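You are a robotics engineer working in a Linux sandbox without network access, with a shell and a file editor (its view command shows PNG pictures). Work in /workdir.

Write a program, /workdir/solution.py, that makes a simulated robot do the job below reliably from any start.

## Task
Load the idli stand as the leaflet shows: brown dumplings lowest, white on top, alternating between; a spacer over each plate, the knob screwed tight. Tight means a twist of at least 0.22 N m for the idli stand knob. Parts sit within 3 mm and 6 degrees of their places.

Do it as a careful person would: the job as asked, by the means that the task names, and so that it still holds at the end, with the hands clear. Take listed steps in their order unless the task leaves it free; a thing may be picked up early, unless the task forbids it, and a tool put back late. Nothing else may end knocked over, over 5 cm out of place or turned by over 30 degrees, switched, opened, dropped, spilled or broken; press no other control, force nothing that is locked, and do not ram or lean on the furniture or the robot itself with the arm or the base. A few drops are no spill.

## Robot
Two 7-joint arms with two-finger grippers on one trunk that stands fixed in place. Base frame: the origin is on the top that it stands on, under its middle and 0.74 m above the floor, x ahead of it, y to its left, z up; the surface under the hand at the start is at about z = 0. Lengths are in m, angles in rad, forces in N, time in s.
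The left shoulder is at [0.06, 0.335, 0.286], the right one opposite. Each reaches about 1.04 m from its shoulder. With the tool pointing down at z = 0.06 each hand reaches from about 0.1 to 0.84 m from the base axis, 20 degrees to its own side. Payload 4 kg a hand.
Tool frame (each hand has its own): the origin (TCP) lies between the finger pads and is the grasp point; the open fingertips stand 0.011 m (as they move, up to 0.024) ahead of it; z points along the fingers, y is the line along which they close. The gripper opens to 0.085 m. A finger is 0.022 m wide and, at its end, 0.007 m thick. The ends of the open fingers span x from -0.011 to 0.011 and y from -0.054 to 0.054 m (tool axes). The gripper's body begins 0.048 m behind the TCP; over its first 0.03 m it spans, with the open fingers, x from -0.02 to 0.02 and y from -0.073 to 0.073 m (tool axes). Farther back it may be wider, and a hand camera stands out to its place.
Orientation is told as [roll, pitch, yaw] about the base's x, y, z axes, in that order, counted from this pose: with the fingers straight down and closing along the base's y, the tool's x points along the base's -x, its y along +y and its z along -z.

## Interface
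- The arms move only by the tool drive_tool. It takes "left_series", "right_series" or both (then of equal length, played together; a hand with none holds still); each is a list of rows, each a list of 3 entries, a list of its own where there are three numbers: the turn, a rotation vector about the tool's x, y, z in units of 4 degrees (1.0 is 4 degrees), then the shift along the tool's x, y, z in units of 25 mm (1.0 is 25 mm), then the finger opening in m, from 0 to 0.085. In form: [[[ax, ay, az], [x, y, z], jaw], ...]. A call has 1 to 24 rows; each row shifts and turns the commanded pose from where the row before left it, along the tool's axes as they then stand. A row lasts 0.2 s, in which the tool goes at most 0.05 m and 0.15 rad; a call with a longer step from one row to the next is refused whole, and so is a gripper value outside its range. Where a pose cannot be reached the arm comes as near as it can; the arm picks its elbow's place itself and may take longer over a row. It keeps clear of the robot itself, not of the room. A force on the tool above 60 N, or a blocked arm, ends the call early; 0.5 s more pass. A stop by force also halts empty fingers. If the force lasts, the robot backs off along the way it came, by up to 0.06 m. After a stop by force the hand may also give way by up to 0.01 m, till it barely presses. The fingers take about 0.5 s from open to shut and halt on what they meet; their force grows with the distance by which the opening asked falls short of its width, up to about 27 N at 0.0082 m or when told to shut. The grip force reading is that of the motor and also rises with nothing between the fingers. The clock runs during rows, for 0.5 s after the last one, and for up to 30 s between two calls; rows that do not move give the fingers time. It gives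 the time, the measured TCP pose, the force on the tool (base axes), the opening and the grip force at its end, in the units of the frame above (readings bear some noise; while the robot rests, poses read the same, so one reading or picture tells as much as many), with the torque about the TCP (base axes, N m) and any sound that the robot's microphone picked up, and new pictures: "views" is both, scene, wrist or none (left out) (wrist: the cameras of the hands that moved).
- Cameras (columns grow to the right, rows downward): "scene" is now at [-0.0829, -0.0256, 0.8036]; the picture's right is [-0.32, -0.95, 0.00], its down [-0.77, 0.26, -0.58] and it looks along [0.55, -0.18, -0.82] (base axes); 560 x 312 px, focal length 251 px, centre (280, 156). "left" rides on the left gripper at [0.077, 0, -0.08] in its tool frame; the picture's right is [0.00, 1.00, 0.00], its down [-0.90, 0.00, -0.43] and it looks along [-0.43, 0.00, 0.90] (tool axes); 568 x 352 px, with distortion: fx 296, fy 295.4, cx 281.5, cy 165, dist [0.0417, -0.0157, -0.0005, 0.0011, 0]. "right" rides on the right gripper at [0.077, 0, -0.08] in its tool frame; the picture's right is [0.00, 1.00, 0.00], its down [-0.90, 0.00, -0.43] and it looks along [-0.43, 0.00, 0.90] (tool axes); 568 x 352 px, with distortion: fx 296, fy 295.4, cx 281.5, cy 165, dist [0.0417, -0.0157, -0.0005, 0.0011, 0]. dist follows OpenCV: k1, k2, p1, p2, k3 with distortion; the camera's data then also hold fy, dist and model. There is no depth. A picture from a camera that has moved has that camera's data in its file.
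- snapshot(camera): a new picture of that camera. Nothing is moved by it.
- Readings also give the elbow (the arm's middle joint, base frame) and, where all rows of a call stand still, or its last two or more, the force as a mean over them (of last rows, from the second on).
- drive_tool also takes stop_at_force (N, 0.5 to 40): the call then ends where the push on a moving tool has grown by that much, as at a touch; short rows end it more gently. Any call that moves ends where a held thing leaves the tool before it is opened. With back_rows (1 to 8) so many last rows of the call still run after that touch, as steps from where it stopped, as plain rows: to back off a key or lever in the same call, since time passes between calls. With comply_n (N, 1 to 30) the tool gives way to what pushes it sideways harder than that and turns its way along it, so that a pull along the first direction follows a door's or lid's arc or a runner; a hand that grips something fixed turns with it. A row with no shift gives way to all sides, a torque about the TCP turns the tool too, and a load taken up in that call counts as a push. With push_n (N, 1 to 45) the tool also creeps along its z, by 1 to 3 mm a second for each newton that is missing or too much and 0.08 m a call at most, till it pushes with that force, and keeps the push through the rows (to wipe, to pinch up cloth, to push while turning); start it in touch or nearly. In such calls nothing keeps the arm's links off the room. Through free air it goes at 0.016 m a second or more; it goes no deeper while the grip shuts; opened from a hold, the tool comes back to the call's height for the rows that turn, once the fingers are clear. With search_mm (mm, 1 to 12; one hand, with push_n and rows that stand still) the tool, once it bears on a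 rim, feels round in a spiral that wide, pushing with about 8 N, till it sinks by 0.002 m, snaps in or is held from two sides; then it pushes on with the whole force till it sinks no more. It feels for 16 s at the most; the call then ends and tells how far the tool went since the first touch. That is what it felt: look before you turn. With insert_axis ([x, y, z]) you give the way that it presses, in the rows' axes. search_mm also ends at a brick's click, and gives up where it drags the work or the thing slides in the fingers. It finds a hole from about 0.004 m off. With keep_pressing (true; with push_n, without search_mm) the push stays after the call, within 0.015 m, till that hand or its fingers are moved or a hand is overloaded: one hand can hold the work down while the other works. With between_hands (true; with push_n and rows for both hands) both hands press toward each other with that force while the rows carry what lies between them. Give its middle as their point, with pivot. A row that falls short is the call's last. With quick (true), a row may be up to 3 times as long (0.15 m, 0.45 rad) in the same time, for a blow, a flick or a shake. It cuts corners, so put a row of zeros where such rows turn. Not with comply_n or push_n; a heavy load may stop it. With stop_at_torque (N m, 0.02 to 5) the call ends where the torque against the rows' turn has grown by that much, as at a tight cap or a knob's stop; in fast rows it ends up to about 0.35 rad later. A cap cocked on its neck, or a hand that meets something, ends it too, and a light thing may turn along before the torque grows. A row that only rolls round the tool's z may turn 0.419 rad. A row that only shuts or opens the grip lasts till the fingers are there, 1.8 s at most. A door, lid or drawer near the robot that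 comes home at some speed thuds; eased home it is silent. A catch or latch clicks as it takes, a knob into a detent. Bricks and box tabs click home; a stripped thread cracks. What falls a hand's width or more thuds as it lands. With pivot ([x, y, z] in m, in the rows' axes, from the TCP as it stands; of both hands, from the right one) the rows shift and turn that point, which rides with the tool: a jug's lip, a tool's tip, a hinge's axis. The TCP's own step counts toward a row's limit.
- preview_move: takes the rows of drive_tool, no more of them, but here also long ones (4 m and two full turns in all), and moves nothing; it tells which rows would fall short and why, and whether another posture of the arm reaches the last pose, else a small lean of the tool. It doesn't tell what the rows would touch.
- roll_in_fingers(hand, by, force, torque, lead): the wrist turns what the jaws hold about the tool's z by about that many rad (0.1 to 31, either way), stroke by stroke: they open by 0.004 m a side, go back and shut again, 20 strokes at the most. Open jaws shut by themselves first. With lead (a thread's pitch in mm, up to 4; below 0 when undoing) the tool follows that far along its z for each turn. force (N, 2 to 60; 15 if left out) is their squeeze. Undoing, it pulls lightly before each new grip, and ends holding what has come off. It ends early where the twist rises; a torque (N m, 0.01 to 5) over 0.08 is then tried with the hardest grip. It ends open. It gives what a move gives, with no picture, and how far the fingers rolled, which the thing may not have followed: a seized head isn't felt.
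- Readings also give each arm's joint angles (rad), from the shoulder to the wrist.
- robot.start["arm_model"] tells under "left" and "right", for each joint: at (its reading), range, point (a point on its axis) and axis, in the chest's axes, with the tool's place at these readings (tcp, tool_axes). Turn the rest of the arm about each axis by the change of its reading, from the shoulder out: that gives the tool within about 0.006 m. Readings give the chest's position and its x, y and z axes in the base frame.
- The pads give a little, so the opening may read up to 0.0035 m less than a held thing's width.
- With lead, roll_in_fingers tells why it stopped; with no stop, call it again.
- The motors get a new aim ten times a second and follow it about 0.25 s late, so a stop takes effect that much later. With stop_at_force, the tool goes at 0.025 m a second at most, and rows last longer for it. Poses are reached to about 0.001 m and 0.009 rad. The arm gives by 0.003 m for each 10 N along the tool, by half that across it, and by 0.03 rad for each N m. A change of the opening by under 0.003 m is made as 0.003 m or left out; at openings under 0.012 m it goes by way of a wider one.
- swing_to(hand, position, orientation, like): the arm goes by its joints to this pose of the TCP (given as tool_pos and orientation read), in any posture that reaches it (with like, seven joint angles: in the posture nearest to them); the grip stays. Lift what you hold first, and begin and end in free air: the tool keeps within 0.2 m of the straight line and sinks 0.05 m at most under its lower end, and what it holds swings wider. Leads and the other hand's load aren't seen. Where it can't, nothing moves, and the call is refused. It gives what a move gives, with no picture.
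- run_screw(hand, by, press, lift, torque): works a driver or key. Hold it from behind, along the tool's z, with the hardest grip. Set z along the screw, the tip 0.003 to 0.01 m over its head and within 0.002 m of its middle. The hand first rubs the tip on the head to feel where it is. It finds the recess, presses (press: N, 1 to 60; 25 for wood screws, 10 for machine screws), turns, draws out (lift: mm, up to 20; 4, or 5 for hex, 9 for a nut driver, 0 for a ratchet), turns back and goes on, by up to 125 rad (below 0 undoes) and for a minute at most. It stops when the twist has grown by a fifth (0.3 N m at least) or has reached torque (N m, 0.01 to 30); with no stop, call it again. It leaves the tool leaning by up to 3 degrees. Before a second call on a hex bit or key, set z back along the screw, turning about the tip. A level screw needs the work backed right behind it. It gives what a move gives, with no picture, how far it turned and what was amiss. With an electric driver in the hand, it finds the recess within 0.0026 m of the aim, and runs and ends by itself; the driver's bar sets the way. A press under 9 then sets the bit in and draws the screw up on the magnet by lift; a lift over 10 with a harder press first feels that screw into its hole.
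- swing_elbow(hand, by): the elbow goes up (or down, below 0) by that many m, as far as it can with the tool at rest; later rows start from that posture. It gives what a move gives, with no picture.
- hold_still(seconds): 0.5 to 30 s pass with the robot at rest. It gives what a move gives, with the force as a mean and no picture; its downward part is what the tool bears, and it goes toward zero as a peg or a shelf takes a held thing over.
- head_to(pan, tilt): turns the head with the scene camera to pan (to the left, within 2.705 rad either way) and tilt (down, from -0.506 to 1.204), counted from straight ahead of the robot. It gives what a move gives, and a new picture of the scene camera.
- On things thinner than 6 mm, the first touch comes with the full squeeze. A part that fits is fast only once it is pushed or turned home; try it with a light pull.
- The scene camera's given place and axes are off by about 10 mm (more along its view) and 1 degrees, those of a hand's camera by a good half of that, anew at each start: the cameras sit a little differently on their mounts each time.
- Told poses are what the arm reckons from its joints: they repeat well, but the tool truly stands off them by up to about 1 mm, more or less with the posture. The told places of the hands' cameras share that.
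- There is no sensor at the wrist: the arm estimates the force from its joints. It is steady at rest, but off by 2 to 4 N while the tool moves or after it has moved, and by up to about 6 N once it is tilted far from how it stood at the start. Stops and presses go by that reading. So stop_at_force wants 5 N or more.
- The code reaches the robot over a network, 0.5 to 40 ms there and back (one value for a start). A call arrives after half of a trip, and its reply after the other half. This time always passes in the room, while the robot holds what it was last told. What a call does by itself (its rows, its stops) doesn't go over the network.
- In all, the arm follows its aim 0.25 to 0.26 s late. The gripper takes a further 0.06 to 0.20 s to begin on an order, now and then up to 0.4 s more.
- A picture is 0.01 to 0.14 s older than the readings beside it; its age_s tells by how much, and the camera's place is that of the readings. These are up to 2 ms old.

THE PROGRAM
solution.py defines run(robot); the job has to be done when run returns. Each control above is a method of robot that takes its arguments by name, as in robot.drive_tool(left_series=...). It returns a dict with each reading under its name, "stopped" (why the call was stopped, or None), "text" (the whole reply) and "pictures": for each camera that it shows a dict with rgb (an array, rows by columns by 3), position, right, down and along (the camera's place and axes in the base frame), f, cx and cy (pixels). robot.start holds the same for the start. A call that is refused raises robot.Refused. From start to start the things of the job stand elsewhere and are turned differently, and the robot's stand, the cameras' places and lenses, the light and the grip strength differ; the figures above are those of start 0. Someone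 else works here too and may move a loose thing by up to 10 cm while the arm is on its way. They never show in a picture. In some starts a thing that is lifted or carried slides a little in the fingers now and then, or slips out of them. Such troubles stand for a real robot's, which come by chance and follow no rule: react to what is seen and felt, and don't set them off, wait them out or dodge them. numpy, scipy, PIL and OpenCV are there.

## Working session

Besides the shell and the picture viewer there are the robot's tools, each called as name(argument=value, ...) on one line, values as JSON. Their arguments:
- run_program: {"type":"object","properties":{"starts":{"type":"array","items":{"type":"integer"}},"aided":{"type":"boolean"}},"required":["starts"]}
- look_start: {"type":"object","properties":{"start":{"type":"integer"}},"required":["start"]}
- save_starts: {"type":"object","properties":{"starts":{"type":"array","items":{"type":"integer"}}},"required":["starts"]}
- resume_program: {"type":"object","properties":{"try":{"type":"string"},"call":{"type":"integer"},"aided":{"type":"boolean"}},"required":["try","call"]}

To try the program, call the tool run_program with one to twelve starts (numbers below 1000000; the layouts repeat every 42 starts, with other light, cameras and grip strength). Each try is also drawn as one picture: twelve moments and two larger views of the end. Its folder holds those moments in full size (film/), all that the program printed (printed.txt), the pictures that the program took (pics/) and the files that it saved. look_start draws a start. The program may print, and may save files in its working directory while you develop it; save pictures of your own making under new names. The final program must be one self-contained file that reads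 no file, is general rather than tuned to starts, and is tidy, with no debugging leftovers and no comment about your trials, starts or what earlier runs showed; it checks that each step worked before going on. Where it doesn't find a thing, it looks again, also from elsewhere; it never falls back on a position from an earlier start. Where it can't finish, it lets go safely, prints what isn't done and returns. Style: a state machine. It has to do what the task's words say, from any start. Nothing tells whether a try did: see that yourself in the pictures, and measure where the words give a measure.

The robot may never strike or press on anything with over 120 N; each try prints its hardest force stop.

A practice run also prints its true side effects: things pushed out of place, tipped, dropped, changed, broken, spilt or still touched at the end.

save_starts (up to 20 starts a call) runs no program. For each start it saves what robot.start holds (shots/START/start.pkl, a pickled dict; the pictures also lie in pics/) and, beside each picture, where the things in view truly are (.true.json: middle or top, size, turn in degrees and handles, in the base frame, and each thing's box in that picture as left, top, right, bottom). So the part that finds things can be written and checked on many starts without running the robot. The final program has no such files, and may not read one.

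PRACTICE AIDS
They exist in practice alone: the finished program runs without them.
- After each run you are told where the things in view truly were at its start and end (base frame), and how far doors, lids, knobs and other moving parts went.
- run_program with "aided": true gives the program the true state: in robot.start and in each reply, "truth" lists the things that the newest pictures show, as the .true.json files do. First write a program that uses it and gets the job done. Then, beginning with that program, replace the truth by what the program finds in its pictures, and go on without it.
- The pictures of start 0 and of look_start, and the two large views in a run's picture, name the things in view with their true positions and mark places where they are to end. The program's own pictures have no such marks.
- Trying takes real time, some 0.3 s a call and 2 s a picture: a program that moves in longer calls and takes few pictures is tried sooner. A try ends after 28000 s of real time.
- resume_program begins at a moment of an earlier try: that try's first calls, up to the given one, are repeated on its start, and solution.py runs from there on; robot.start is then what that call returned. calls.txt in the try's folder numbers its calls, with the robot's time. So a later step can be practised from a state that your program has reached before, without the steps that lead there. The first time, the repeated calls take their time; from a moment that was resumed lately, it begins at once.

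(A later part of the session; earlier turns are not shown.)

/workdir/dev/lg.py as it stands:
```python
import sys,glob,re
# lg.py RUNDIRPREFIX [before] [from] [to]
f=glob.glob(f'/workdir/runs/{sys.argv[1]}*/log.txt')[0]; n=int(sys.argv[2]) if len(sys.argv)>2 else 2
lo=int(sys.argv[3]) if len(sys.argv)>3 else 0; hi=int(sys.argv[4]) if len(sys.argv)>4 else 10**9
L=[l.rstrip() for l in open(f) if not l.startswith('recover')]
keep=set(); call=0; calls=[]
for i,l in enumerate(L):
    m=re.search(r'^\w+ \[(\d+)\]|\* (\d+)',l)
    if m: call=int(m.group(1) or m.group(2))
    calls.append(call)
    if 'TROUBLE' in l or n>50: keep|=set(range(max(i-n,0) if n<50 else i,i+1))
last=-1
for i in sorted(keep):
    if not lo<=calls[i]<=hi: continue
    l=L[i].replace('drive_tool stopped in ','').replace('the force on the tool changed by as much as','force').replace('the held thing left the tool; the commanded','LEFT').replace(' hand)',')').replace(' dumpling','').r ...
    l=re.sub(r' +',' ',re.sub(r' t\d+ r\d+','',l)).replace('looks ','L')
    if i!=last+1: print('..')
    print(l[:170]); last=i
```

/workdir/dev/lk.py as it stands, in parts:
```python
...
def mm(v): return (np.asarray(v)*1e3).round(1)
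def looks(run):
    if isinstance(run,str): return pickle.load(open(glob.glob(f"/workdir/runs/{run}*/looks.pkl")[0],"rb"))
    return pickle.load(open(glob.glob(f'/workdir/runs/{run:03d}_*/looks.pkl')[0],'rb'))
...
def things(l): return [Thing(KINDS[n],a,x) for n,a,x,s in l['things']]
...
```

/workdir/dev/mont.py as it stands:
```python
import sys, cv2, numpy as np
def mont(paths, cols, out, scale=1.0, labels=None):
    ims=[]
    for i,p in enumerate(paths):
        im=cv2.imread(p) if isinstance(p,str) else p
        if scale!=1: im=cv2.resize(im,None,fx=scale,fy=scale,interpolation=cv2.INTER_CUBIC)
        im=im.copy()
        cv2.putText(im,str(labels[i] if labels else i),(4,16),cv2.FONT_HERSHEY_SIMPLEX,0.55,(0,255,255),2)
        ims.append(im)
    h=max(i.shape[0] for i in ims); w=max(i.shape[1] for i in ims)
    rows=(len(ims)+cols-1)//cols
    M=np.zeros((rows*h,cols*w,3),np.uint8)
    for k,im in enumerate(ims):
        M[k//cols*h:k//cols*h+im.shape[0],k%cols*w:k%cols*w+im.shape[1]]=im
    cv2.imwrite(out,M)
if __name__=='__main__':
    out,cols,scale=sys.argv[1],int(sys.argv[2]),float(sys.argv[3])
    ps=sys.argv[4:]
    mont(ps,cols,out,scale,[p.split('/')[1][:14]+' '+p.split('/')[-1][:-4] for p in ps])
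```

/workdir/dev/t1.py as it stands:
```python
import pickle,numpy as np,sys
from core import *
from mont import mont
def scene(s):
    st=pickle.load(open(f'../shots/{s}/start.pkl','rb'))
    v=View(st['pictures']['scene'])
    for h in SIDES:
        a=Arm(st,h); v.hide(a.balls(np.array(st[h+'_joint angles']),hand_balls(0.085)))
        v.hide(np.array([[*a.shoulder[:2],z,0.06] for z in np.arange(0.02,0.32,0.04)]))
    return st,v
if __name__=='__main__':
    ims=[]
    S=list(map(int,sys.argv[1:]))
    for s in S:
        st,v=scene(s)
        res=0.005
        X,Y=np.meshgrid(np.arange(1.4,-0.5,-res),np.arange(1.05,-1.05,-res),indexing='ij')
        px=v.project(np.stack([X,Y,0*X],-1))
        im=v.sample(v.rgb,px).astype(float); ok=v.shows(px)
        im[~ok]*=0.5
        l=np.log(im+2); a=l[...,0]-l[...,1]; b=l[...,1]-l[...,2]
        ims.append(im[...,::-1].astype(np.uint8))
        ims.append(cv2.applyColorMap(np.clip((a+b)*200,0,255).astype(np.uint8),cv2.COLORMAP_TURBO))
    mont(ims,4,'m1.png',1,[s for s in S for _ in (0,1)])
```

```bash
cd /workdir; python3 dev/lg.py 034_start5 3 | cut -c1-190 | head -70; echo ------; python3 dev/lg.py 034_start9 2 | cut -c1-170 | head -60
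```

```text
..
 part err [ 0.3 -0.2 -0.5] 
 hold 0.0312 13.6
 * 357 row 3 (right): LEFT [ 368.7 -452.6 71.8] F [-0.8, 0.1, 0.2] Tz -0.17 w 0.0339 0.0
pick [346] L68-68 TROUBLE the white slipped []
 load 69 True before [ 0.1 0.3 29.9] after [-6.9 -0.6 30.3] w 0.0339 0.0
 load 70 False before [ 86.8 8.4 119.9] after [ 86.8 8.4 119.9] w 0.0339 0.0
carry [359] L70-70 TROUBLE the white does not sit in the fingers as it did []
 load 71 False before [ 86.8 8.4 119.9] after [ 86.8 8.4 119.9] w 0.0339 0.0
check [365] L72-74 TROUBLE white of tier 2 is not seen in its place []
..
 part err [-133.7 71.5 -0.5] 
 hold 0.0291 0.1
 * 479 row 1 (right): LEFT [ 231.9 -517.2 53.4] F [-0.9, -1.1, -0.2] Tz -0.19 w 0.0336 0.1
pick [469] L93-93 TROUBLE the white slipped []
 load 94 True before [-133.9 71.7 10.5] after [-135.1 71.4 3.4] w 0.0336 0.1
 load 95 False before [ 11.7 -65.6 69. ] after [ 11.7 -65.6 69. ] w 0.0336 0.0
carry [481] L95-95 TROUBLE the white does not sit in the fingers as it did []
 load 96 False before [ 11.7 -65.6 69. ] after [ 11.7 -65.6 69. ] w 0.0336 0.0
check [487] L97-99 TROUBLE white of tier 3 is not seen in its place []
..
 part err [-68.1 1.5 -0.5] 
 hold 0.0333 6.8
 * 506 row 2 (right): LEFT [ 297. -588.6 68.1] F [1.2, 1.7, -0.4] Tz -0.1 w 0.0336 0.1
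pick [495] L100-100 TROUBLE the white slipped []
..
 part err [-0. -0.2 -0.5] 
 hold 0.0328 20.5
 * 539 row 3 (right): LEFT [ 364. -589.7 70.2] F [-1.0, -0.3, 0.1] Tz -0.31 w 0.0344 0.0
pick [528] L106-106 TROUBLE the white slipped []
..
 part err [-0.2 -0.2 -0.5] 
 hold 0.0317 17.3
 * 559 row 3 (right): LEFT [ 363.8 -589.1 70.4] F [1.3, -0.2, -1.9] Tz -0.16 w 0.0339 0.1
pick [545] L109-109 TROUBLE the white slipped []
..
carry [591] L116-116 top err [-0.4 -0.4 -0. ] yaw0.6 
check [600] L118-118 goal-truth [-0.3 -0.5 -0.5] top [-0.3 -0.4 -0. ] yaw0.5 INWELL 0.5
choose [601] L119-118 #18 knob right lean 40 cost 2.2 from [-110.8 201. 0. ] to [ 39.2 171. 0. ] -> PICK
pick [601] L119-118 TROUBLE no free way for the right arm []
choose [604] L119-118 #18 knob right lean 40 cost 2.2 from [-110.8 201. 0. ] to [ 39.2 171. 0. ] -> PICK
pick [604] L119-118 TROUBLE no free way for the right arm []
choose [607] L119-118 #18 knob right lean 40 cost 2.2 from [-110.8 201. 0. ] to [ 39.2 171. 0. ] -> PICK
pick [607] L119-118 TROUBLE no free way for the right arm []
choose [610] L119-118 #18 knob right lean 40 cost 2.2 from [-110.8 201. 0. ] to [ 39.2 171. 0. ] -> PICK
pick [610] L119-118 TROUBLE no free way for the right arm []
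choose [613] L119-118 #18 knob right lean 40 cost 2.2 from [-110.8 201. 0. ] to [ 39.2 171. 0. ] -> PICK
pick [613] L119-118 TROUBLE no free way for the right arm []
choose [616] L119-118 #18 knob right lean 40 cost 2.2 from [-110.8 201. 0. ] to [ 39.2 171. 0. ] -> PICK
pick [616] L119-118 TROUBLE no free way for the right arm []
choose [619] L119-118 #18 knob right lean 55 cost 2.4 from [-110.8 201. 0. ] to [ 39.2 171. 0. ] -> PICK
pick [619] L119-119 TROUBLE the knob is not where it was []
------
..
 * 51 row 10 (right): force [125. 149.4 28. ] F [0.1, -0.7, 3.7] Tz -0.12 w 0.0208 24.8
choose [55] L17-16 #0 plate right lean 47 cost 0.6 from [233.1 322. 0. ] to [334.6 141.5 22. ] -> AIM
aim [55] L17-17 TROUBLE the stand is not where it was []
..
check [99] L25-25 goal-truth [-0.4 0.6 0. ] top [-0.4 0.6 -0. ] yaw0.1 
choose [100] L26-25 #2 brown right lean 10 cost 2.9 from [434.9 -27.3 4. ] to [367.3 158.9 24. ] -> PICK
pick [100] L26-26 TROUBLE the way down to the brown has to be planned anew []
..
 hold 0.0336 0.1
 * 144 row 1 (right): LEFT [287.4 -43.1 52.9] F [0.1, 0.0, 2.1] Tz 0.03 w 0.0344 0.0
pick [133] L31-31 TROUBLE the brown slipped []
 load 32 True before [-0.9 -0.3 11.2] after [-3.2 2. 9.3] w 0.0344 0.0
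 load 33 False before [-61.7 3.6 161.5] after [-61.7 3.6 161.5] w 0.0344 0.0
carry [146] L33-33 TROUBLE the brown does not sit in the fingers as it did []
 load 34 False before [-61.7 3.6 161.5] after [-61.7 3.6 161.5] w 0.0344 0.0
check [153] L35-37 TROUBLE brown of tier 1 is not seen in its place []
..
 hold 0.0344 0.0
 load 46 False before [ -3.4 -62.9 163.3] after [ -3.4 -62.9 163.3] w 0.0344 0.0
carry [199] L46-46 TROUBLE the brown does not sit in the fingers as it did []
 load 47 False before [ -3.4 -62.9 163.3] after [ -3.4 -62.9 163.3] w 0.0344 0.0
check [205] L48-50 TROUBLE brown of tier 1 is not seen in its place []
..
 hold 0.03 0.1
 * 345 row 1 (right): LEFT [354.7 -37.9 51.5] F [-1.3, -0.8, 2.4] Tz -0.06 w 0.0348 0.1
pick [336] L72-72 TROUBLE the white slipped []
 load 73 True before [ 0.6 -0. 11.5] after [ 1.1 1.2 -0.7] w 0.0348 0.1
 load 74 False before [-66.3 170.9 170.3] after [-66.3 170.9 170.3] w 0.0348 0.1
carry [347] L74-74 TROUBLE the white does not sit in the fingers as it did []
 load 75 False before [-66.3 170.9 170.3] after [-66.3 170.9 170.3] w 0.0348 0.1
check [354] L76-78 TROUBLE white of tier 2 is not seen in its place []
..
check [422] L90-90 goal-truth [92.4 -5.4 -0.5] top [-0.5 0.7 0. ] yaw0.2 
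choose [423] L91-90 #12 plate left lean 40 cost 0.8 from [461.9 550.8 0. ] to [332.5 128.7 110. ] -> CALIBRATE
calibrate [423] L91-100 TROUBLE the plate's holes do not show well enough []
choose [457] L101-100 #12 plate left lean 40 cost 2.2 from [461.9 550.8 0. ] to [332.5 128.7 110. ] -> CALIBRATE
calibrate [457] L101-110 TROUBLE the plate's holes do not show well enough []
choose [485] L111-110 #12 plate left lean 40 cost 2.3 from [461.9 550.8 0. ] to [332.5 128.7 110. ] -> CALIBRATE
calibrate [485] L111-120 TROUBLE the plate's holes do not show well enough []
choose [512] L121-120 #12 plate left lean 40 cost 2.3 from [461.9 550.8 0. ] to [332.5 128.7 110. ] -> CALIBRATE
calibrate [512] L121-130 TROUBLE the plate's holes do not show well enough []
..
search [540] L131-132 lacking [-1, 0, -1, 0, 0]
choose [544] L133-132 #12 plate left lean 40 cost 2.2 from [461.9 550.8 0. ] to [332.5 128.7 110. ] -> CALIBRATE
calibrate [544] L133-142 TROUBLE the plate's holes do not show well enough []
choose [574] L143-142 #12 plate left lean 40 cost 2.3 from [461.9 550.8 0. ] to [332.5 128.7 110. ] -> CALIBRATE
calibrate [574] L143-152 TROUBLE the plate's holes do not show well enough []
choose [604] L153-152 #12 plate left lean 47 cost 2.6 from [461.9 550.8 0. ] to [332.5 128.7 110. ] -> CALIBRATE
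calibrate [604] L153-162 TROUBLE the plate's holes do not show well enough []
..
search [635] L163-164 lacking [-1, 0, -1, 0, 0]
choose [639] L165-164 #12 plate left lean 47 cost 2.7 from [461.9 550.8 0. ] to [332.5 128.7 110. ] -> CALIBRATE
calibrate [639] L165-174 TROUBLE the plate's holes do not show well enough []
..
search [666] L175-175 lacking [-1, 0, -1, 0, 0]
choose [669] L176-175 #12 plate left lean 34 cost 2.7 from [461.9 550.8 0. ] to [332.5 128.7 110. ] -> CALIBRATE
calibrate [669] L176-185 TROUBLE the plate's holes do not show well enough []
choose [699] L186-185 #12 plate left lean 47 cost 2.6 from [461.9 550.8 0. ] to [332.5 128.7 110. ] -> CALIBRATE
calibrate [699] L186-195 TROUBLE the plate's holes do not show well enough []
```

```bash
cd /workdir; grep -E "^(choose|survey|search)" runs/034_start10*/log.txt | cut -c1-170; python3 dev/lg.py 034_start10 0 | cut -c1-150 | head -20; cat dev/lay.py; cat src/b_arm.py
```

```text
survey [0] looks 0-1 t25 r15 table [547.6 -72.6   0. ] 178 leaflet [ 527.6 -380.1    0. ] tray [ 266. -116.    0.] 0
search [12] looks 2-4 t41 r30 lacking [0, 0, 0, 0, 0]
choose [18] looks 5-4 t41 r31 #0 stand right lean 47 cost 0.2 from [695.5  31.3   0. ] to [667.2  59.5   0. ] -> CALIBRATE
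choose [35] looks 12-11 t97 r56 #0 stand right lean 47 cost 0.1 from [695.5  31.3   0. ] to [667.2  59.5   0. ] -> PICK
choose [48] looks 14-13 t115 r67 #0 plate right lean 47 cost 0.5 from [ 728.6 -160.6    0. ] to [667.   59.6  22. ] -> AIM
choose [70] looks 19-18 t150 r92 #1 spacer right lean 40 cost 2.0 from [571.3  77.1   0. ] to [667.5  59.7  48. ] -> PICK
choose [95] looks 22-21 TROUBLE no way found to place brown dumpling of tier 1 []
choose [98] looks 22-21 TROUBLE no way found to place brown dumpling of tier 1 []
choose [101] looks 22-21 TROUBLE no way found to place brown dumpling of tier 1 []
choose [104] looks 22-21 TROUBLE no way found to place brown dumpling of tier 1 []
choose [107] looks 22-21 TROUBLE no way found to place brown dumpling of tier 1 []
choose [110] looks 22-21 TROUBLE no way found to place brown dumpling of tier 1 []
choose [113] looks 22-21 TROUBLE no way found to place brown dumpling of tier 1 []
choose [116] looks 22-21 TROUBLE no way found to place brown dumpling of tier 1 []
choose [119] looks 22-21 TROUBLE no way found to place brown dumpling of tier 1 []
choose [122] looks 22-21 TROUBLE no way found to place brown dumpling of tier 1 []
choose [125] looks 22-21 TROUBLE no way found to place brown dumpling of tier 1 []
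choose [128] looks 22-21 TROUBLE no way found to place brown dumpling of tier 1 []
choose [131] looks 22-21 TROUBLE no way found to place brown dumpling of tier 1 []
..
choose [95] L22-21 TROUBLE no way found to place brown of tier 1 []
choose [98] L22-21 TROUBLE no way found to place brown of tier 1 []
choose [101] L22-21 TROUBLE no way found to place brown of tier 1 []
choose [104] L22-21 TROUBLE no way found to place brown of tier 1 []
choose [107] L22-21 TROUBLE no way found to place brown of tier 1 []
choose [110] L22-21 TROUBLE no way found to place brown of tier 1 []
choose [113] L22-21 TROUBLE no way found to place brown of tier 1 []
choose [116] L22-21 TROUBLE no way found to place brown of tier 1 []
choose [119] L22-21 TROUBLE no way found to place brown of tier 1 []
choose [122] L22-21 TROUBLE no way found to place brown of tier 1 []
choose [125] L22-21 TROUBLE no way found to place brown of tier 1 []
choose [128] L22-21 TROUBLE no way found to place brown of tier 1 []
choose [131] L22-21 TROUBLE no way found to place brown of tier 1 []
import json,pickle,numpy as np
from core import *
from p1 import KINDS,from_truth
from t1 import scene
def layout(s):
    th={}
    for c in ('scene','left','right'):
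        for t in json.load(open(f'/workdir/shots/{s}/pics/000_{c}.true.json'))['things']:
            if t['name'] in KINDS: th[(t['name'],tuple(t['centre']))]=t
    return [from_truth(t) for t in th.values()]
def world(s):
    st,v=scene(s)
    W=World({h:Arm(st,h) for h in SIDES})
    T=find_table([v]); W.table,W.leaflet=find_leaflet([v],T)
    if s==23:
        W.table=Patch(T.centre,np.pi,T.size); W.leaflet=Patch(W.table.world([0.05,0.322,0]),np.pi,W.leaflet.size)
    g=level_grid((0.3,0),0.8,0.005,0.004)
    W.tray=best_patch(vote([v],leafiness,g)+0.5,g,TRAY_SIZE-0.02,np.arange(0,180,2)*DEG)[1]; W.tray.size=TRAY_SIZE
    L=layout(s); W.stand=[t for t in L if t.kind is STAND][0]; W.loose=[t for t in L if t.kind is not STAND]
    W.choose_parking()
    return st,W
if __name__=='__main__':
    P=[]
    for s in range(30):
        st,W=world(s); S=W.stand.at
        P+=[W.table.local(t.at) for t in W.things()]
        print(s,'stand',S[:2],'tab',W.table.local(S)[:2].round(2),'hd %4.0f'%(W.table.heading/DEG),'sp',sorted(round(gap(t.at,S),3) for t in W.loose if t.kind is SPACER),'pl',round(min(gap(t.at,S) for t in W.loose if t.kind is PLATE),3),'tray',round(-W.tray.inset(S),3),'leaf',round(-W.leaflet.inset(S),3),'minleaf',round(min(-W.leaflet.inset(t.at)-t.kind.radius for t in W.things()),3),'hz',st['left_tool_pos'][2],st['right_tool_pos'][2])
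    P=np.array(P); print(P.min(0),P.max(0))

# ---------------------------------------------------------------- arm and hand model

def fingertip(opening):
    """How far the fingertips stand ahead of the TCP at this opening."""
    return np.sqrt(0.057 ** 2 - (opening / 2 - 0.006) ** 2) - 0.033


def hand_balls(opening):
    """The gripper, its camera and the wrist as balls (x, y, z, radius) in the tool frame."""
    tip, half = fingertip(opening), opening / 2
    balls = []
    for s in (-1, 1):
        balls += [(x, s * (half + 0.0035), tip - back, 0.0037)
                  for x in (-0.008, 0, 0.008) for back in (0.003, 0.013, 0.023)]
        balls += [(0, s * (half + 0.011), tip - 0.036, 0.013),
                  (0, s * (half + 0.020), tip - 0.054, 0.016),
                  (0, s * (0.040 + 0.35 * half), -0.050, 0.016),
                  (0, s * 0.053, -0.070, 0.019),
                  (0, s * 0.020, -0.066, 0.022),
                  (0, s * 0.025, -0.090, 0.022),
                  (0.047, s * 0.026, -0.154, 0.026)]
    balls += [(*point, 0.016) for point in ring(0.023, -0.111, 8)]
    balls += [(0.079, 0, -0.100, 0.021), (0.055, 0, -0.115, 0.015), (0.047, 0, -0.154, 0.026),
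              (-0.040, 0, -0.094, 0.019), (-0.040, 0, -0.113, 0.019),
              (0, 0, -0.135, 0.040), (0, 0, -0.170, 0.044), (0, 0, -0.215, 0.048),
              (0, 0, -0.262, 0.055), (0, 0, -0.310, 0.065)]
    return np.array(balls)


def carried(balls, position, axes):
    """Balls given in a frame, for many poses of that frame: (poses, balls, 4)."""
    centres = position[..., None, :] + balls[:, :3] @ np.swapaxes(axes, -1, -2)
    return np.concatenate([centres, np.broadcast_to(balls[:, 3:], centres.shape[:-1] + (1,))], -1)


class Arm:
    """Closed-form kinematics of one arm; the third joint is the free parameter."""

    def __init__(self, start, side):
        model = start["arm_model"][side]
        points = np.array(model["point"] + [model["tcp"]], float)
        axes = np.array(model["axis"], float)
        tool = np.array(model["tool_axes"], float).T
        for i in reversed(range(7)):
            back = rotation(-model["at"][i] * axes[i] / np.linalg.norm(axes[i]))
            points[i + 1:] = (points[i + 1:] - points[i]) @ back.T + points[i]
            axes[i + 1:] = axes[i + 1:] @ back.T
            tool = back @ tool
        points += start["chest position"]
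        self.side = side
        self.sign = np.sign([axes[i, 1 if i % 2 else 2] for i in range(7)])
        self.limits = np.array(model["range"], float)
        self.tool = turn(2, np.arctan2(tool[1, 0], tool[0, 0]))
        self.shoulder = at_height(points[0], points[1, 2])
        self.offsets = points[2, 1] - points[0, 1], points[4, 1] - points[2, 1]
        self.upper, self.fore, self.hand = np.diff(points[[1, 3, 5, 7], 2])

    def forward(self, joints):
        """TCP, tool axes, elbow and wrist for joint angles (..., 7)."""
        c = np.moveaxis(np.asarray(joints) * self.sign, -1, 0)
        axes = turn(2, c[0])
        elbow = self.shoulder + axes[..., 1] * self.offsets[0]
        axes = axes @ turn(1, c[1]) @ turn(2, c[2])
        elbow = elbow + axes[..., 2] * self.upper
        wrist = elbow + axes[..., 1] * self.offsets[1]
        axes = axes @ turn(1, c[3]) @ turn(2, c[4])
        wrist = wrist + axes[..., 2] * self.fore
        axes = axes @ turn(1, c[5]) @ turn(2, c[6]) @ self.tool
        return wrist + axes[..., 2] * self.hand, axes, elbow, wrist

    def inverse(self, position, axes, twist, flip):
        """Joint angles (nan out of reach) for a pose, a twist of the upper arm and a wrist branch."""
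        reach = position - axes[..., 2] * self.hand - self.shoulder
        near, far = self.offsets
        a, b = 2 * self.upper * self.fore, 2 * near * self.fore * np.sin(twist)
        rest = ((reach ** 2).sum(-1) - self.upper ** 2 - self.fore ** 2 - near ** 2 - far ** 2
                - 2 * near * far * np.cos(twist))
        with np.errstate(invalid="ignore"):
            bend = np.arctan2(b, a) + np.arccos(rest / np.hypot(a, b))
            out = self.fore * np.sin(bend)
            aside = out * np.sin(twist) + far * np.cos(twist) + near
            ahead = np.sqrt(reach[..., 0] ** 2 + reach[..., 1] ** 2 - aside ** 2)
        pan = wrap(np.arctan2(reach[..., 1], reach[..., 0]) - np.arctan2(aside, ahead))
        lift = np.arctan2(ahead, reach[..., 2]) - np.arctan2(
            out * np.cos(twist) - far * np.sin(twist), self.upper + self.fore * np.cos(bend))
        forearm = turn(2, pan) @ turn(1, lift) @ turn(2, twist) @ turn(1, bend)
        m = np.swapaxes(forearm, -1, -2) @ axes @ self.tool.T
        wrist = (np.arctan2(flip * m[..., 1, 2], flip * m[..., 0, 2]),
                 flip * np.arccos(np.clip(m[..., 2, 2], -1, 1)),
                 np.arctan2(flip * m[..., 2, 1], -flip * m[..., 2, 0]))
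        return np.stack(np.broadcast_arrays(pan, lift, twist, bend, *wrist), -1) * self.sign

    def slack(self, joints):
        """Distance of the tightest joint from its end."""
        room = np.minimum(joints - self.limits[:, 0], self.limits[:, 1] - joints).min(-1)
        return np.nan_to_num(room, nan=-1.0)

    def link_balls(self, elbow, wrist):
        """The upper arm (first five) and the forearm as balls."""
        share = np.linspace(0.2, 1, 5)[:, None]
        upper = self.shoulder + share * (elbow[..., None, :] - self.shoulder)
        fore = elbow[..., None, :] + share * (wrist - elbow)[..., None, :]
        centres = np.concatenate([upper, fore], -2)
        return np.concatenate([centres, np.full(centres.shape[:-1] + (1,), 0.065)], -1)

    def balls(self, joints, hand):
        position, axes, elbow, wrist = self.forward(joints)
        return np.concatenate([self.link_balls(elbow, wrist), carried(hand, position, axes)], -2)
```

```bash
cd /workdir; ls runs/034_start5*/ runs/037*/ | head -40; cat runs/034_start5*/printed.txt | tail -12 | cut -c1-250; cat dev/x7.py; head -c 2500 runs/037*/printed.txt; grep -h "hold" runs/034_start*/log.txt | awk '$2<0.03 && $2>0.018 && $3>15 {print $3}' | tr '\n' ' '
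```

```text
runs/034_start5/:
calls.txt
film
film.png
log.txt
looks.pkl
pics
printed.txt
solution.py

runs/037_start1/:
calls.txt
film
film.png
log.txt
pics
printed.txt
solution.py

runs/037_start3/:
calls.txt
film
film.png
log.txt
pics
printed.txt
solution.py
PICK: the white dumpling slipped
PICK: the white dumpling slipped
PICK: no free way for the right arm
PICK: no free way for the right arm
PICK: no free way for the right arm
PICK: no free way for the right arm
PICK: no free way for the right arm
PICK: no free way for the right arm
PICK: the knob is not where it was
The idli stand is loaded and its knob is tight.
tilted []
done 19 troubles 16 real 1298
import re
def run(robot):
    log=open('log.txt','w',buffering=1); job,W=setup(robot)
    D=[p for p in W.loose if p.kind in DUMPLINGS]
    def st(h,os,dz=()):
        R=h.pose[1]; rows=[[[0,0,0],((dict(dz).get(i,0)*UP)@R/0.025).tolist(),o] for i,o in enumerate(os)]; h.opening=os[-1]
        s=job.rig.call('drive_tool',right_series=rows)['stopped']; return f"{h.width*1e3:.1f}/{h.reading('grasp_force'):.1f}"+('!'+''.join(re.findall(r'row (\d+)',s)) if s else '')
    V={'direct':([0.048],[0.034]*10,()),'steps':([0.0375],[0.034]*10,()),'33.5':([0.037],[0.0335]*10,()),'33':([0.0365],[0.033]*10,()),'34.5':([0.038],[0.0345]*10,()),
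       'down':([0.0375],[0.034]*10,((1,-0.002),)),'up':([0.0375],[0.034]*20,((1,0.003),))}
    for p in D[1:3]:
        g=over(job,p,'right'); h=job.hand; h.opening=0.048; h.reach(g+0.03*UP); h.reach(g,step=0.008)
        for name,(pre,os,dz) in V.items():
            out=[]
            for i in range(10):
                st(h,[0.042]+pre)
                if dz: h.aim=h.pose; h.reach(g,within=0.001)
                out.append(st(h,os,dz))
            print(name,*out,file=log); st(h,[0.042]); h.aim=h.pose; h.reach(g)
        h.grip(0.048); h.rise(0.09)
==> runs/037_start1/printed.txt <==

==> runs/037_start3/printed.txt <==
21.8 21.6 21.6 22.3 21.7 21.0 25.6 25.6 26.7 26.8 26.7 26.5 27.2 26.9 25.0 24.7 24.9 24.5 25.2 
```

```bash
cd /workdir; cat runs/037_start1/log.txt runs/037_start3/log.txt; for s in 1 5 9 10; do echo start $s; grep -h "hold" runs/034_start${s}/log.txt | awk '{printf "%s/%s ", $2*1000,$3}'; echo; done; cat dev/x6.py; head -30 runs/036*/log.txt | cut -c1-200
```

```text
direct 34.8/0.6 34.8/0.5!5 34.8/0.6!4 34.1/0.7 34.5/0.8 34.8/0.6!7 36.4/0.3!7 34.5/0.9 34.5/0.9 33.5/1.2
steps 34.8/0.0!10 34.5/0.7 34.5/0.2 34.8/1.6!7 34.5/0.5 34.5/0.7 34.8/0.4!7 34.5/0.4 34.5/0.6 34.5/0.8!7
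33.5 34.1/0.7 34.1/0.5 34.5/1.8!9 34.1/0.8 34.8/2.9!9 34.1/1.2 33.5/1.2 34.1/0.5 34.8/1.6!7 34.1/1.1
33 33.5/1.3 33.5/1.4 33.1/1.8 33.5/1.3 33.5/1.9 33.5/1.9 33.5/1.2 33.1/1.2 34.1/1.4 33.5/1.1
34.5 34.8/0.4 34.8/0.7 34.5/0.1!7 34.8/0.8 35.2/1.5 34.8/0.1!7 35.2/1.0 34.8/0.1!7 35.2/0.9 35.2/0.4
down 35.6/0.1!7 34.5/0.9 34.1/0.0!7 34.1/0.4!7 34.5/0.5 34.8/1.0 34.5/1.2 35.2/1.0 34.5/1.1 34.8/1.3
up 34.5/1.3 34.8/0.4 34.5/1.4 34.8/0.4 34.5/1.4 34.8/1.7 33.5/0.1 34.5/1.4 34.8/1.3 34.5/0.3
direct 35.6/0.1!4 34.5/1.3 34.5/0.1!6 35.2/0.9 34.5/0.7 34.8/1.1 35.2/1.0 34.5/0.8 35.2/1.0 34.5/0.7
steps 34.8/0.6 34.5/0.4 34.8/1.0 35.2/0.1 34.5/0.9 34.8/0.7 34.5/0.3 34.5/1.1 34.8/1.0 34.5/1.2
33.5 33.5/0.9 34.1/1.1!7 33.5/0.2!8 34.1/1.1 33.5/0.0!6 34.5/0.8 34.1/0.8 34.5/1.2 34.1/1.2 34.5/1.5
33 33.5/0.8!7 33.1/0.1!7 33.5/0.3!7 33.1/0.0!6 42.4/0.0!7 33.1/1.1 34.1/0.7 33.1/1.3 33.5/1.2 33.1/1.6
34.5 34.5/0.7 34.5/0.1 34.5/0.2 34.5/0.0 34.5/0.0 34.5/0.5 34.5/0.0 34.5/0.1 34.5/0.1 34.5/0.3
down 34.5/0.0 34.8/0.5 34.1/0.6 34.5/1.0 34.5/0.4 34.8/0.0 34.5/1.1 34.5/1.1 34.5/0.8 34.5/0.4
up 34.5/1.4 34.5/0.2 34.5/0.0 34.5/0.1 34.5/0.1 34.5/0.1 34.5/0.2 34.5/0.0 34.5/0.0 34.5/0.0
direct 34.5/0.5 35.1/2.5!6 34.5/0.6 34.5/0.9 33.9/0.1!6 34.5/0.4 34.5/0.5 34.5/0.6 34.8/0.6 34.8/0.1
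steps 33.9/0.5 34.5/0.2 34.5/0.9 34.8/0.1 33.9/0.3 34.5/1.1 34.8/1.3 34.8/0.4 33.9/0.8 34.5/0.6
33.5 33.6/1.2 33.6/0.7 33.9/0.6!6 32.1/2.1 33.6/0.1!7 33.9/1.0 33.9/0.1 34.5/0.4 33.6/0.7 33.9/0.4
33 33.3/0.5 33.6/0.5 33.6/0.6 33.9/1.0 33.3/0.2 33.3/0.6 33.3/0.8 33.6/0.2 31.5/1.6 33.6/0.7
34.5 34.8/0.0 34.8/0.1 34.8/0.1 34.8/0.0 34.8/0.0 34.8/0.3 34.8/0.0 34.8/0.1 35.1/0.0 35.1/0.0
down 34.5/0.8 34.5/0.8 34.5/0.0 34.5/0.1 34.5/0.0 34.5/0.0 33.9/0.5 33.9/0.8 34.5/0.8 34.5/0.3
up 34.5/0.1 34.5/0.1 34.5/0.1 34.5/0.1 34.5/0.0 33.9/0.2 34.5/0.3 34.5/0.0 34.5/0.1 34.5/0.1
direct 34.8/0.6 33.9/0.9 34.5/0.3 34.5/1.0 34.8/0.8 33.9/0.9 34.5/0.7 34.8/1.1 34.8/0.5 34.5/1.3
steps 34.5/0.8 34.8/1.2 33.9/0.6 34.8/0.9 34.8/1.1 33.9/1.4 34.5/1.0 34.5/0.5 34.8/1.2 33.9/0.8
33.5 34.5/1.1 33.6/0.8 33.9/1.6!7 33.9/1.3 32.1/1.6 33.6/0.8 33.9/1.1 33.9/1.0 33.6/1.1 33.9/1.0
33 33.3/1.9 33.6/0.8 30.9/2.6 33.3/0.9 33.6/1.3 32.7/0.2!6 33.3/0.9 33.6/0.8 33.3/1.2 33.3/1.3
34.5 34.5/0.1 34.5/0.0 34.5/0.2 34.5/0.1 34.5/0.0 34.5/0.0 34.5/0.1 34.5/0.0 34.5/0.1 34.5/0.0
down 34.5/0.1 34.5/0.0 34.5/0.0 34.5/0.1 34.5/0.1 34.5/0.1 34.5/0.2 34.5/0.0 34.5/0.0 34.5/0.0
up 34.5/0.0 33.6/0.2 33.6/0.0 33.6/0.1 33.6/0.0 33.6/0.0 33.6/0.0 33.6/0.0 33.6/0.1 33.6/0.0
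start 1
21.6/21.8 20.8/21.6 34.8/1.1 34.5/0.5 34.8/0.7 34.5/0.9 34.1/1.5 21.6/21.6 22/22.3 21.2/21.7 34.1/0.5 32/16.0 34.8/0.9 34.5/0.1 34.8/1.7 32/15.5 34.1/1.3 21.2/21.0 
start 5
22.1/26.7 21.6/26.8 34.4/0.9 34.4/0.8 34.4/1.0 33.9/1.2 22.1/26.7 21.1/26.5 33.9/0.7 34.4/0.0 33.9/0.9 31.2/13.6 34.4/0.4 21.6/27.2 21.1/26.9 34.4/1.4 29.1/0.1 33.3/6.8 34.4/0.4 32.8/20.5 31.7/17.3 34.4/0.8 34.4/1.4 35.5/26.6 35.5/26.6 35.5/26.7 35.5/26.7 35.2/27.5 35.5/27.5 35.5/26.8 35.5/26.6 35.5/27.6 36/27.4 
start 9
20.8/25.0 21.6/24.7 22/24.9 34.4/0.8 33.6/0.1 34/1.1 34.4/0.0 34/1.1 34/0.8 22/24.5 22/25.2 34.4/1.1 30/0.1 34.4/0.9 34.4/1.4 34.4/1.0 
start 10
8/25.8 21.3/25.6 20.6/25.6 
def run(robot):
    np.set_printoptions(precision=1,suppress=True,linewidth=200)
    log=open('log.txt','w',buffering=1); n=[0]
    class R:
        Refused=robot.Refused; start=robot.start
        def __getattr__(s,name):
            def f(**kw):
                r=getattr(robot,name)(**kw); n[0]+=1; S=SIDE
                if name=="snapshot": return r
                rows=kw.get(S+'_series',[]); sh=np.sum([x[1] for x in rows],0)*25 if rows else 0
                print(n[0],len(rows),'dz',np.round(sh,1),{k:v for k,v in kw.items() if 'series' not in k and k!='insert_axis'},mm(r[S+'_tool_pos']),'Fz',r[S+'_ft_force'][2],'Tz',r[S+'_wrist_torque'][2],'w',r[S+'_width'],'j7',r[S+'_joint angles'][6],(r.get('stopped') or '')[:30],file=log)
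                return r
            return f
    SIDE='right'
    st=dict(robot.start)
    if 'arm_model' not in st: print('no model',list(st))
    job=Job(R()); W=job.world; h=job.hand=job.rig.hands[SIDE]; h.opening=0.0
    W.stand=Thing(STAND,np.array([0.312,0.1701,0])); W.stack=[Thing(PLATE,np.array([0.312,0.1701,0.11]))]; job.done=18
    h.load=Thing(KNOB,h.pose[0]-grip_offset(KNOB,0.0,0.0)).seen_from(*h.pose)
    job.check_load(h.look())
    try: job.screw()
    except Trouble as e: print(e)
==> runs/036_start1/log.txt <==
0.035 35.6/0.1 35.6/0.7 35.2/0.4 35.2/0.6 35.6/1.1 36.0/0.4 35.2/0.5 35.6/0.3 35.6/0.1 35.2/0.6 35.2/1.1 35.6/1.0
0.034 34.8/0.1!6 34.5/0.8 34.5/0.4 34.8/1.1!7 34.1/1.2 34.5/0.2 34.5/0.5!6 34.8/1.3!6 33.5/1.4 35.2/0.1!6 34.5/1.1 34.5/0.6
0.033 33.1/1.3 33.5/0.8 33.1/1.3 33.5/0.6 33.1/0.9 33.5/0.5 33.1/0.8 33.5/0.5 33.1/1.4 33.5/1.2 34.1/0.3!6 33.5/0.5
0.032 33.1/1.5 33.1/1.9 33.1/2.5 33.1/1.7 33.1/2.2 32.8/1.5 32.8/2.3 32.8/2.2 32.8/1.0 32.8/1.1 32.8/1.1 32.8/1.3
0.031 32.0/1.4 31.6/1.3 31.6/1.5 31.2/0.1!8 32.0/1.7 32.0/1.5 31.6/1.4 33.1/4.3!7 31.6/1.8 32.4/3.3!6 32.0/1.4 31.6/1.6
0.03 31.2/3.2 31.6/3.1 31.6/2.2 31.6/2.1 32.4/0.1!12 30.8/1.2 30.4/1.5 30.8/1.7 30.4/1.6 30.4/1.0 33.1/0.0!12 30.4/1.3!5
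0.028 30.0/3.9 30.0/3.8 29.6/3.9 29.6/3.6 29.6/4.5 29.6/4.2 29.6/3.6 30.0/2.9 30.0/4.2 29.6/4.0 29.6/4.2 29.6/4.0
spacer 21.6/21.6 21.6/21.4 21.6/21.3 21.6/21.7 21.6/21.6 21.6/22.3 21.6/21.7 21.6/22.0 21.6/22.1 21.6/22.2 21.6/21.7 21.6/21.7 21.6/22.3 21.6/21.5 21.6/21.5

==> runs/036_start7/log.txt <==
0.035 35.7/0.4 35.7/0.5 35.7/0.5 34.7/0.4 35.3/0.3 35.3/0.7 35.3/0.6 35.7/1.0 35.7/0.5 35.7/0.6 34.7/1.0 35.3/1.2
0.034 34.4/0.5 32.9/1.6 34.1/0.8 34.4/0.2 33.2/1.7 34.1/1.3 34.4/0.8 32.9/1.3 34.1/0.2 34.4/0.6 32.9/1.4 34.1/1.0
0.033 33.2/1.0 32.9/1.8 32.5/1.9 32.5/1.5 32.5/1.4 31.9/1.6 33.2/0.7 31.9/1.7 33.2/0.7 31.9/1.8 33.2/0.3 31.9/1.1
0.032 32.5/2.3 32.5/0.1!5 32.5/0.3 32.9/0.7 31.9/0.9 31.9/0.4 31.9/0.1 32.5/0.7 32.5/0.7 32.9/0.6 31.6/0.8 31.9/0.5
0.031 31.6/2.4 31.3/0.1!4 31.6/1.2 31.6/0.8 31.3/0.8 31.3/1.6 31.6/1.1 31.9/0.6 31.3/1.1 31.3/1.6 31.6/1.1 31.6/0.7
0.03 30.7/3.9 30.1/0.3!5 30.4/0.9 30.4/1.1 30.7/0.8 30.1/1.3 30.4/1.5 30.4/0.6 30.7/0.7 30.7/0.6 30.1/0.6 30.4/1.1
0.028 27.9/0.1!5 28.5/0.9 28.8/1.2 27.9/0.6 27.9/1.5 28.5/0.8 28.5/0.7 28.8/1.3 27.9/0.7 28.5/0.8 28.5/1.0 28.8/1.0
spacer 21.1/40.2 21.1/40.4 21.1/41.0 21.1/41.6 21.1/40.8 21.1/40.6 21.1/40.8 21.1/40.7 21.1/40.3 21.1/40.9 21.1/41.1 21.1/41.3 21.1/41.0 21.1/40.7 21.1/40.8
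```

```bash
cd /workdir; cat dev/p3.py | head -50; ls shots | tr '\n' ' '; cat src/e_room.py | head -32; python3 - <<'E'
import sys; sys.path.insert(0,'/workdir/dev')
from lk import *
ls=looks('034_start10'); print(len(ls)); l=ls[-1]
for t in things(l): print(t.kind.name,mm(t.at))
E
```

```text
from p1 import *
def logged(run):
    P=pickle.load(open(f'../runs/{run}/pics.pkl','rb'))
    for n,e in P.items(): e['T']=[from_truth(t) for t in e['truth'] if t['name'] in KINDS]
    return P
def view_of(e,mount=None):
    v=View(e['pic'],mount); finger_mask(v,e['pose'],e['width']); return v
if __name__=='__main__':
    np.set_printoptions(precision=1,suppress=True,linewidth=150)
    P=logged('011_start22'); print({e['side'] for e in P.values()},[n for n,e in P.items() if e['side']=='left'])
    for side in SIDES:
        V,S=[],[]
        for n,e in P.items():
            if e['side']==side and 38<=int(n[:3])<=67 and 'done' in n:
                t=max([t for t in e['T'] if t.kind is PLATE],key=lambda t:t.at[2]); t.at[2]=0.066; v=view_of(e)
                s=fit(v,t,STACKED,0.007); print(n,len(s.holes),round(s.support,2),(s.thing.at-t.at)*1e3,round((s.thing.yaw-t.yaw)/DEG,1),t.at*1e3,round(t.yaw/DEG))
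                if not S: s.thing=t
                V.append(v); S.append(s)
        if len(S)>2:
            m,sc=calibrate(V,S); print(side,m[:3]/DEG,m[3:]*1e3,sc); pickle.dump(m,open(f'/tmp/mount_{side}.pkl','wb'))
0 1 10 11 12 13 14 15 16 17 18 19 2 20 21 22 23 24 25 26 27 28 29 3 4 5 6 7 8 9 
# ---------------------------------------------------------------- the room

TABLE_SIZE = np.array([1.35, 0.87])
LEAFLET_WIDTH, LEAFLET_DEPTH, LEAFLET_LEAN, LEAFLET_HEIGHT = 0.42, 0.215, 0.145, 0.266
TRAY_SIZE, TRAY_FLOOR, TRAY_RIM = np.array([0.292, 0.224]), 0.004, 0.013


@dataclass
class Patch:
    """A rectangle lying level: its middle, the heading of its length, its length and width."""
    centre: np.ndarray
    heading: float
    size: np.ndarray

    def local(self, points):
        return (np.asarray(points) - self.centre) @ turn(2, self.heading)

    def world(self, points):
        return np.asarray(points, float) @ turn(2, self.heading).T + self.centre

    def inset(self, points):
        """How far inside the rectangle the points are; negative outside."""
        return (self.size / 2 - np.abs(self.local(points)[..., :2])).min(-1)


def level_grid(centre, half, step, z=0.0):
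    ticks = np.arange(-half, half + step / 2, step)
    x, y = np.meshgrid(centre[0] + ticks, centre[1] + ticks)
    return np.stack([x, y, np.full_like(x, z)], -1)


22
spacer [288.3  44.5   0. ]
brown dumpling [ 231.8 -115.3    4. ]
brown dumpling [ 300.4 -115.3    4. ]
brown dumpling [ 231.8 -184.1    4. ]
brown dumpling [162.9 -46.5   4. ]
brown dumpling [ 369.1 -183.9    4. ]
brown dumpling [369.  -46.6   4. ]
white dumpling [ 163.  -184.2    4. ]
white dumpling [ 162.9 -115.3    4. ]
white dumpling [ 300.7 -184.     4. ]
white dumpling [ 369.4 -115.2    4. ]
white dumpling [231.8 -46.6   4. ]
white dumpling [300.5 -46.6   4. ]
plate [429.  162.9   0. ]
spacer [306.6 127.8   0. ]
knob [573.5 179.1   0. ]
plate [1004.8 -195.1   -0. ]
plate [667.4  59.5  22. ]
stand [667.4  59.5   0. ]
```

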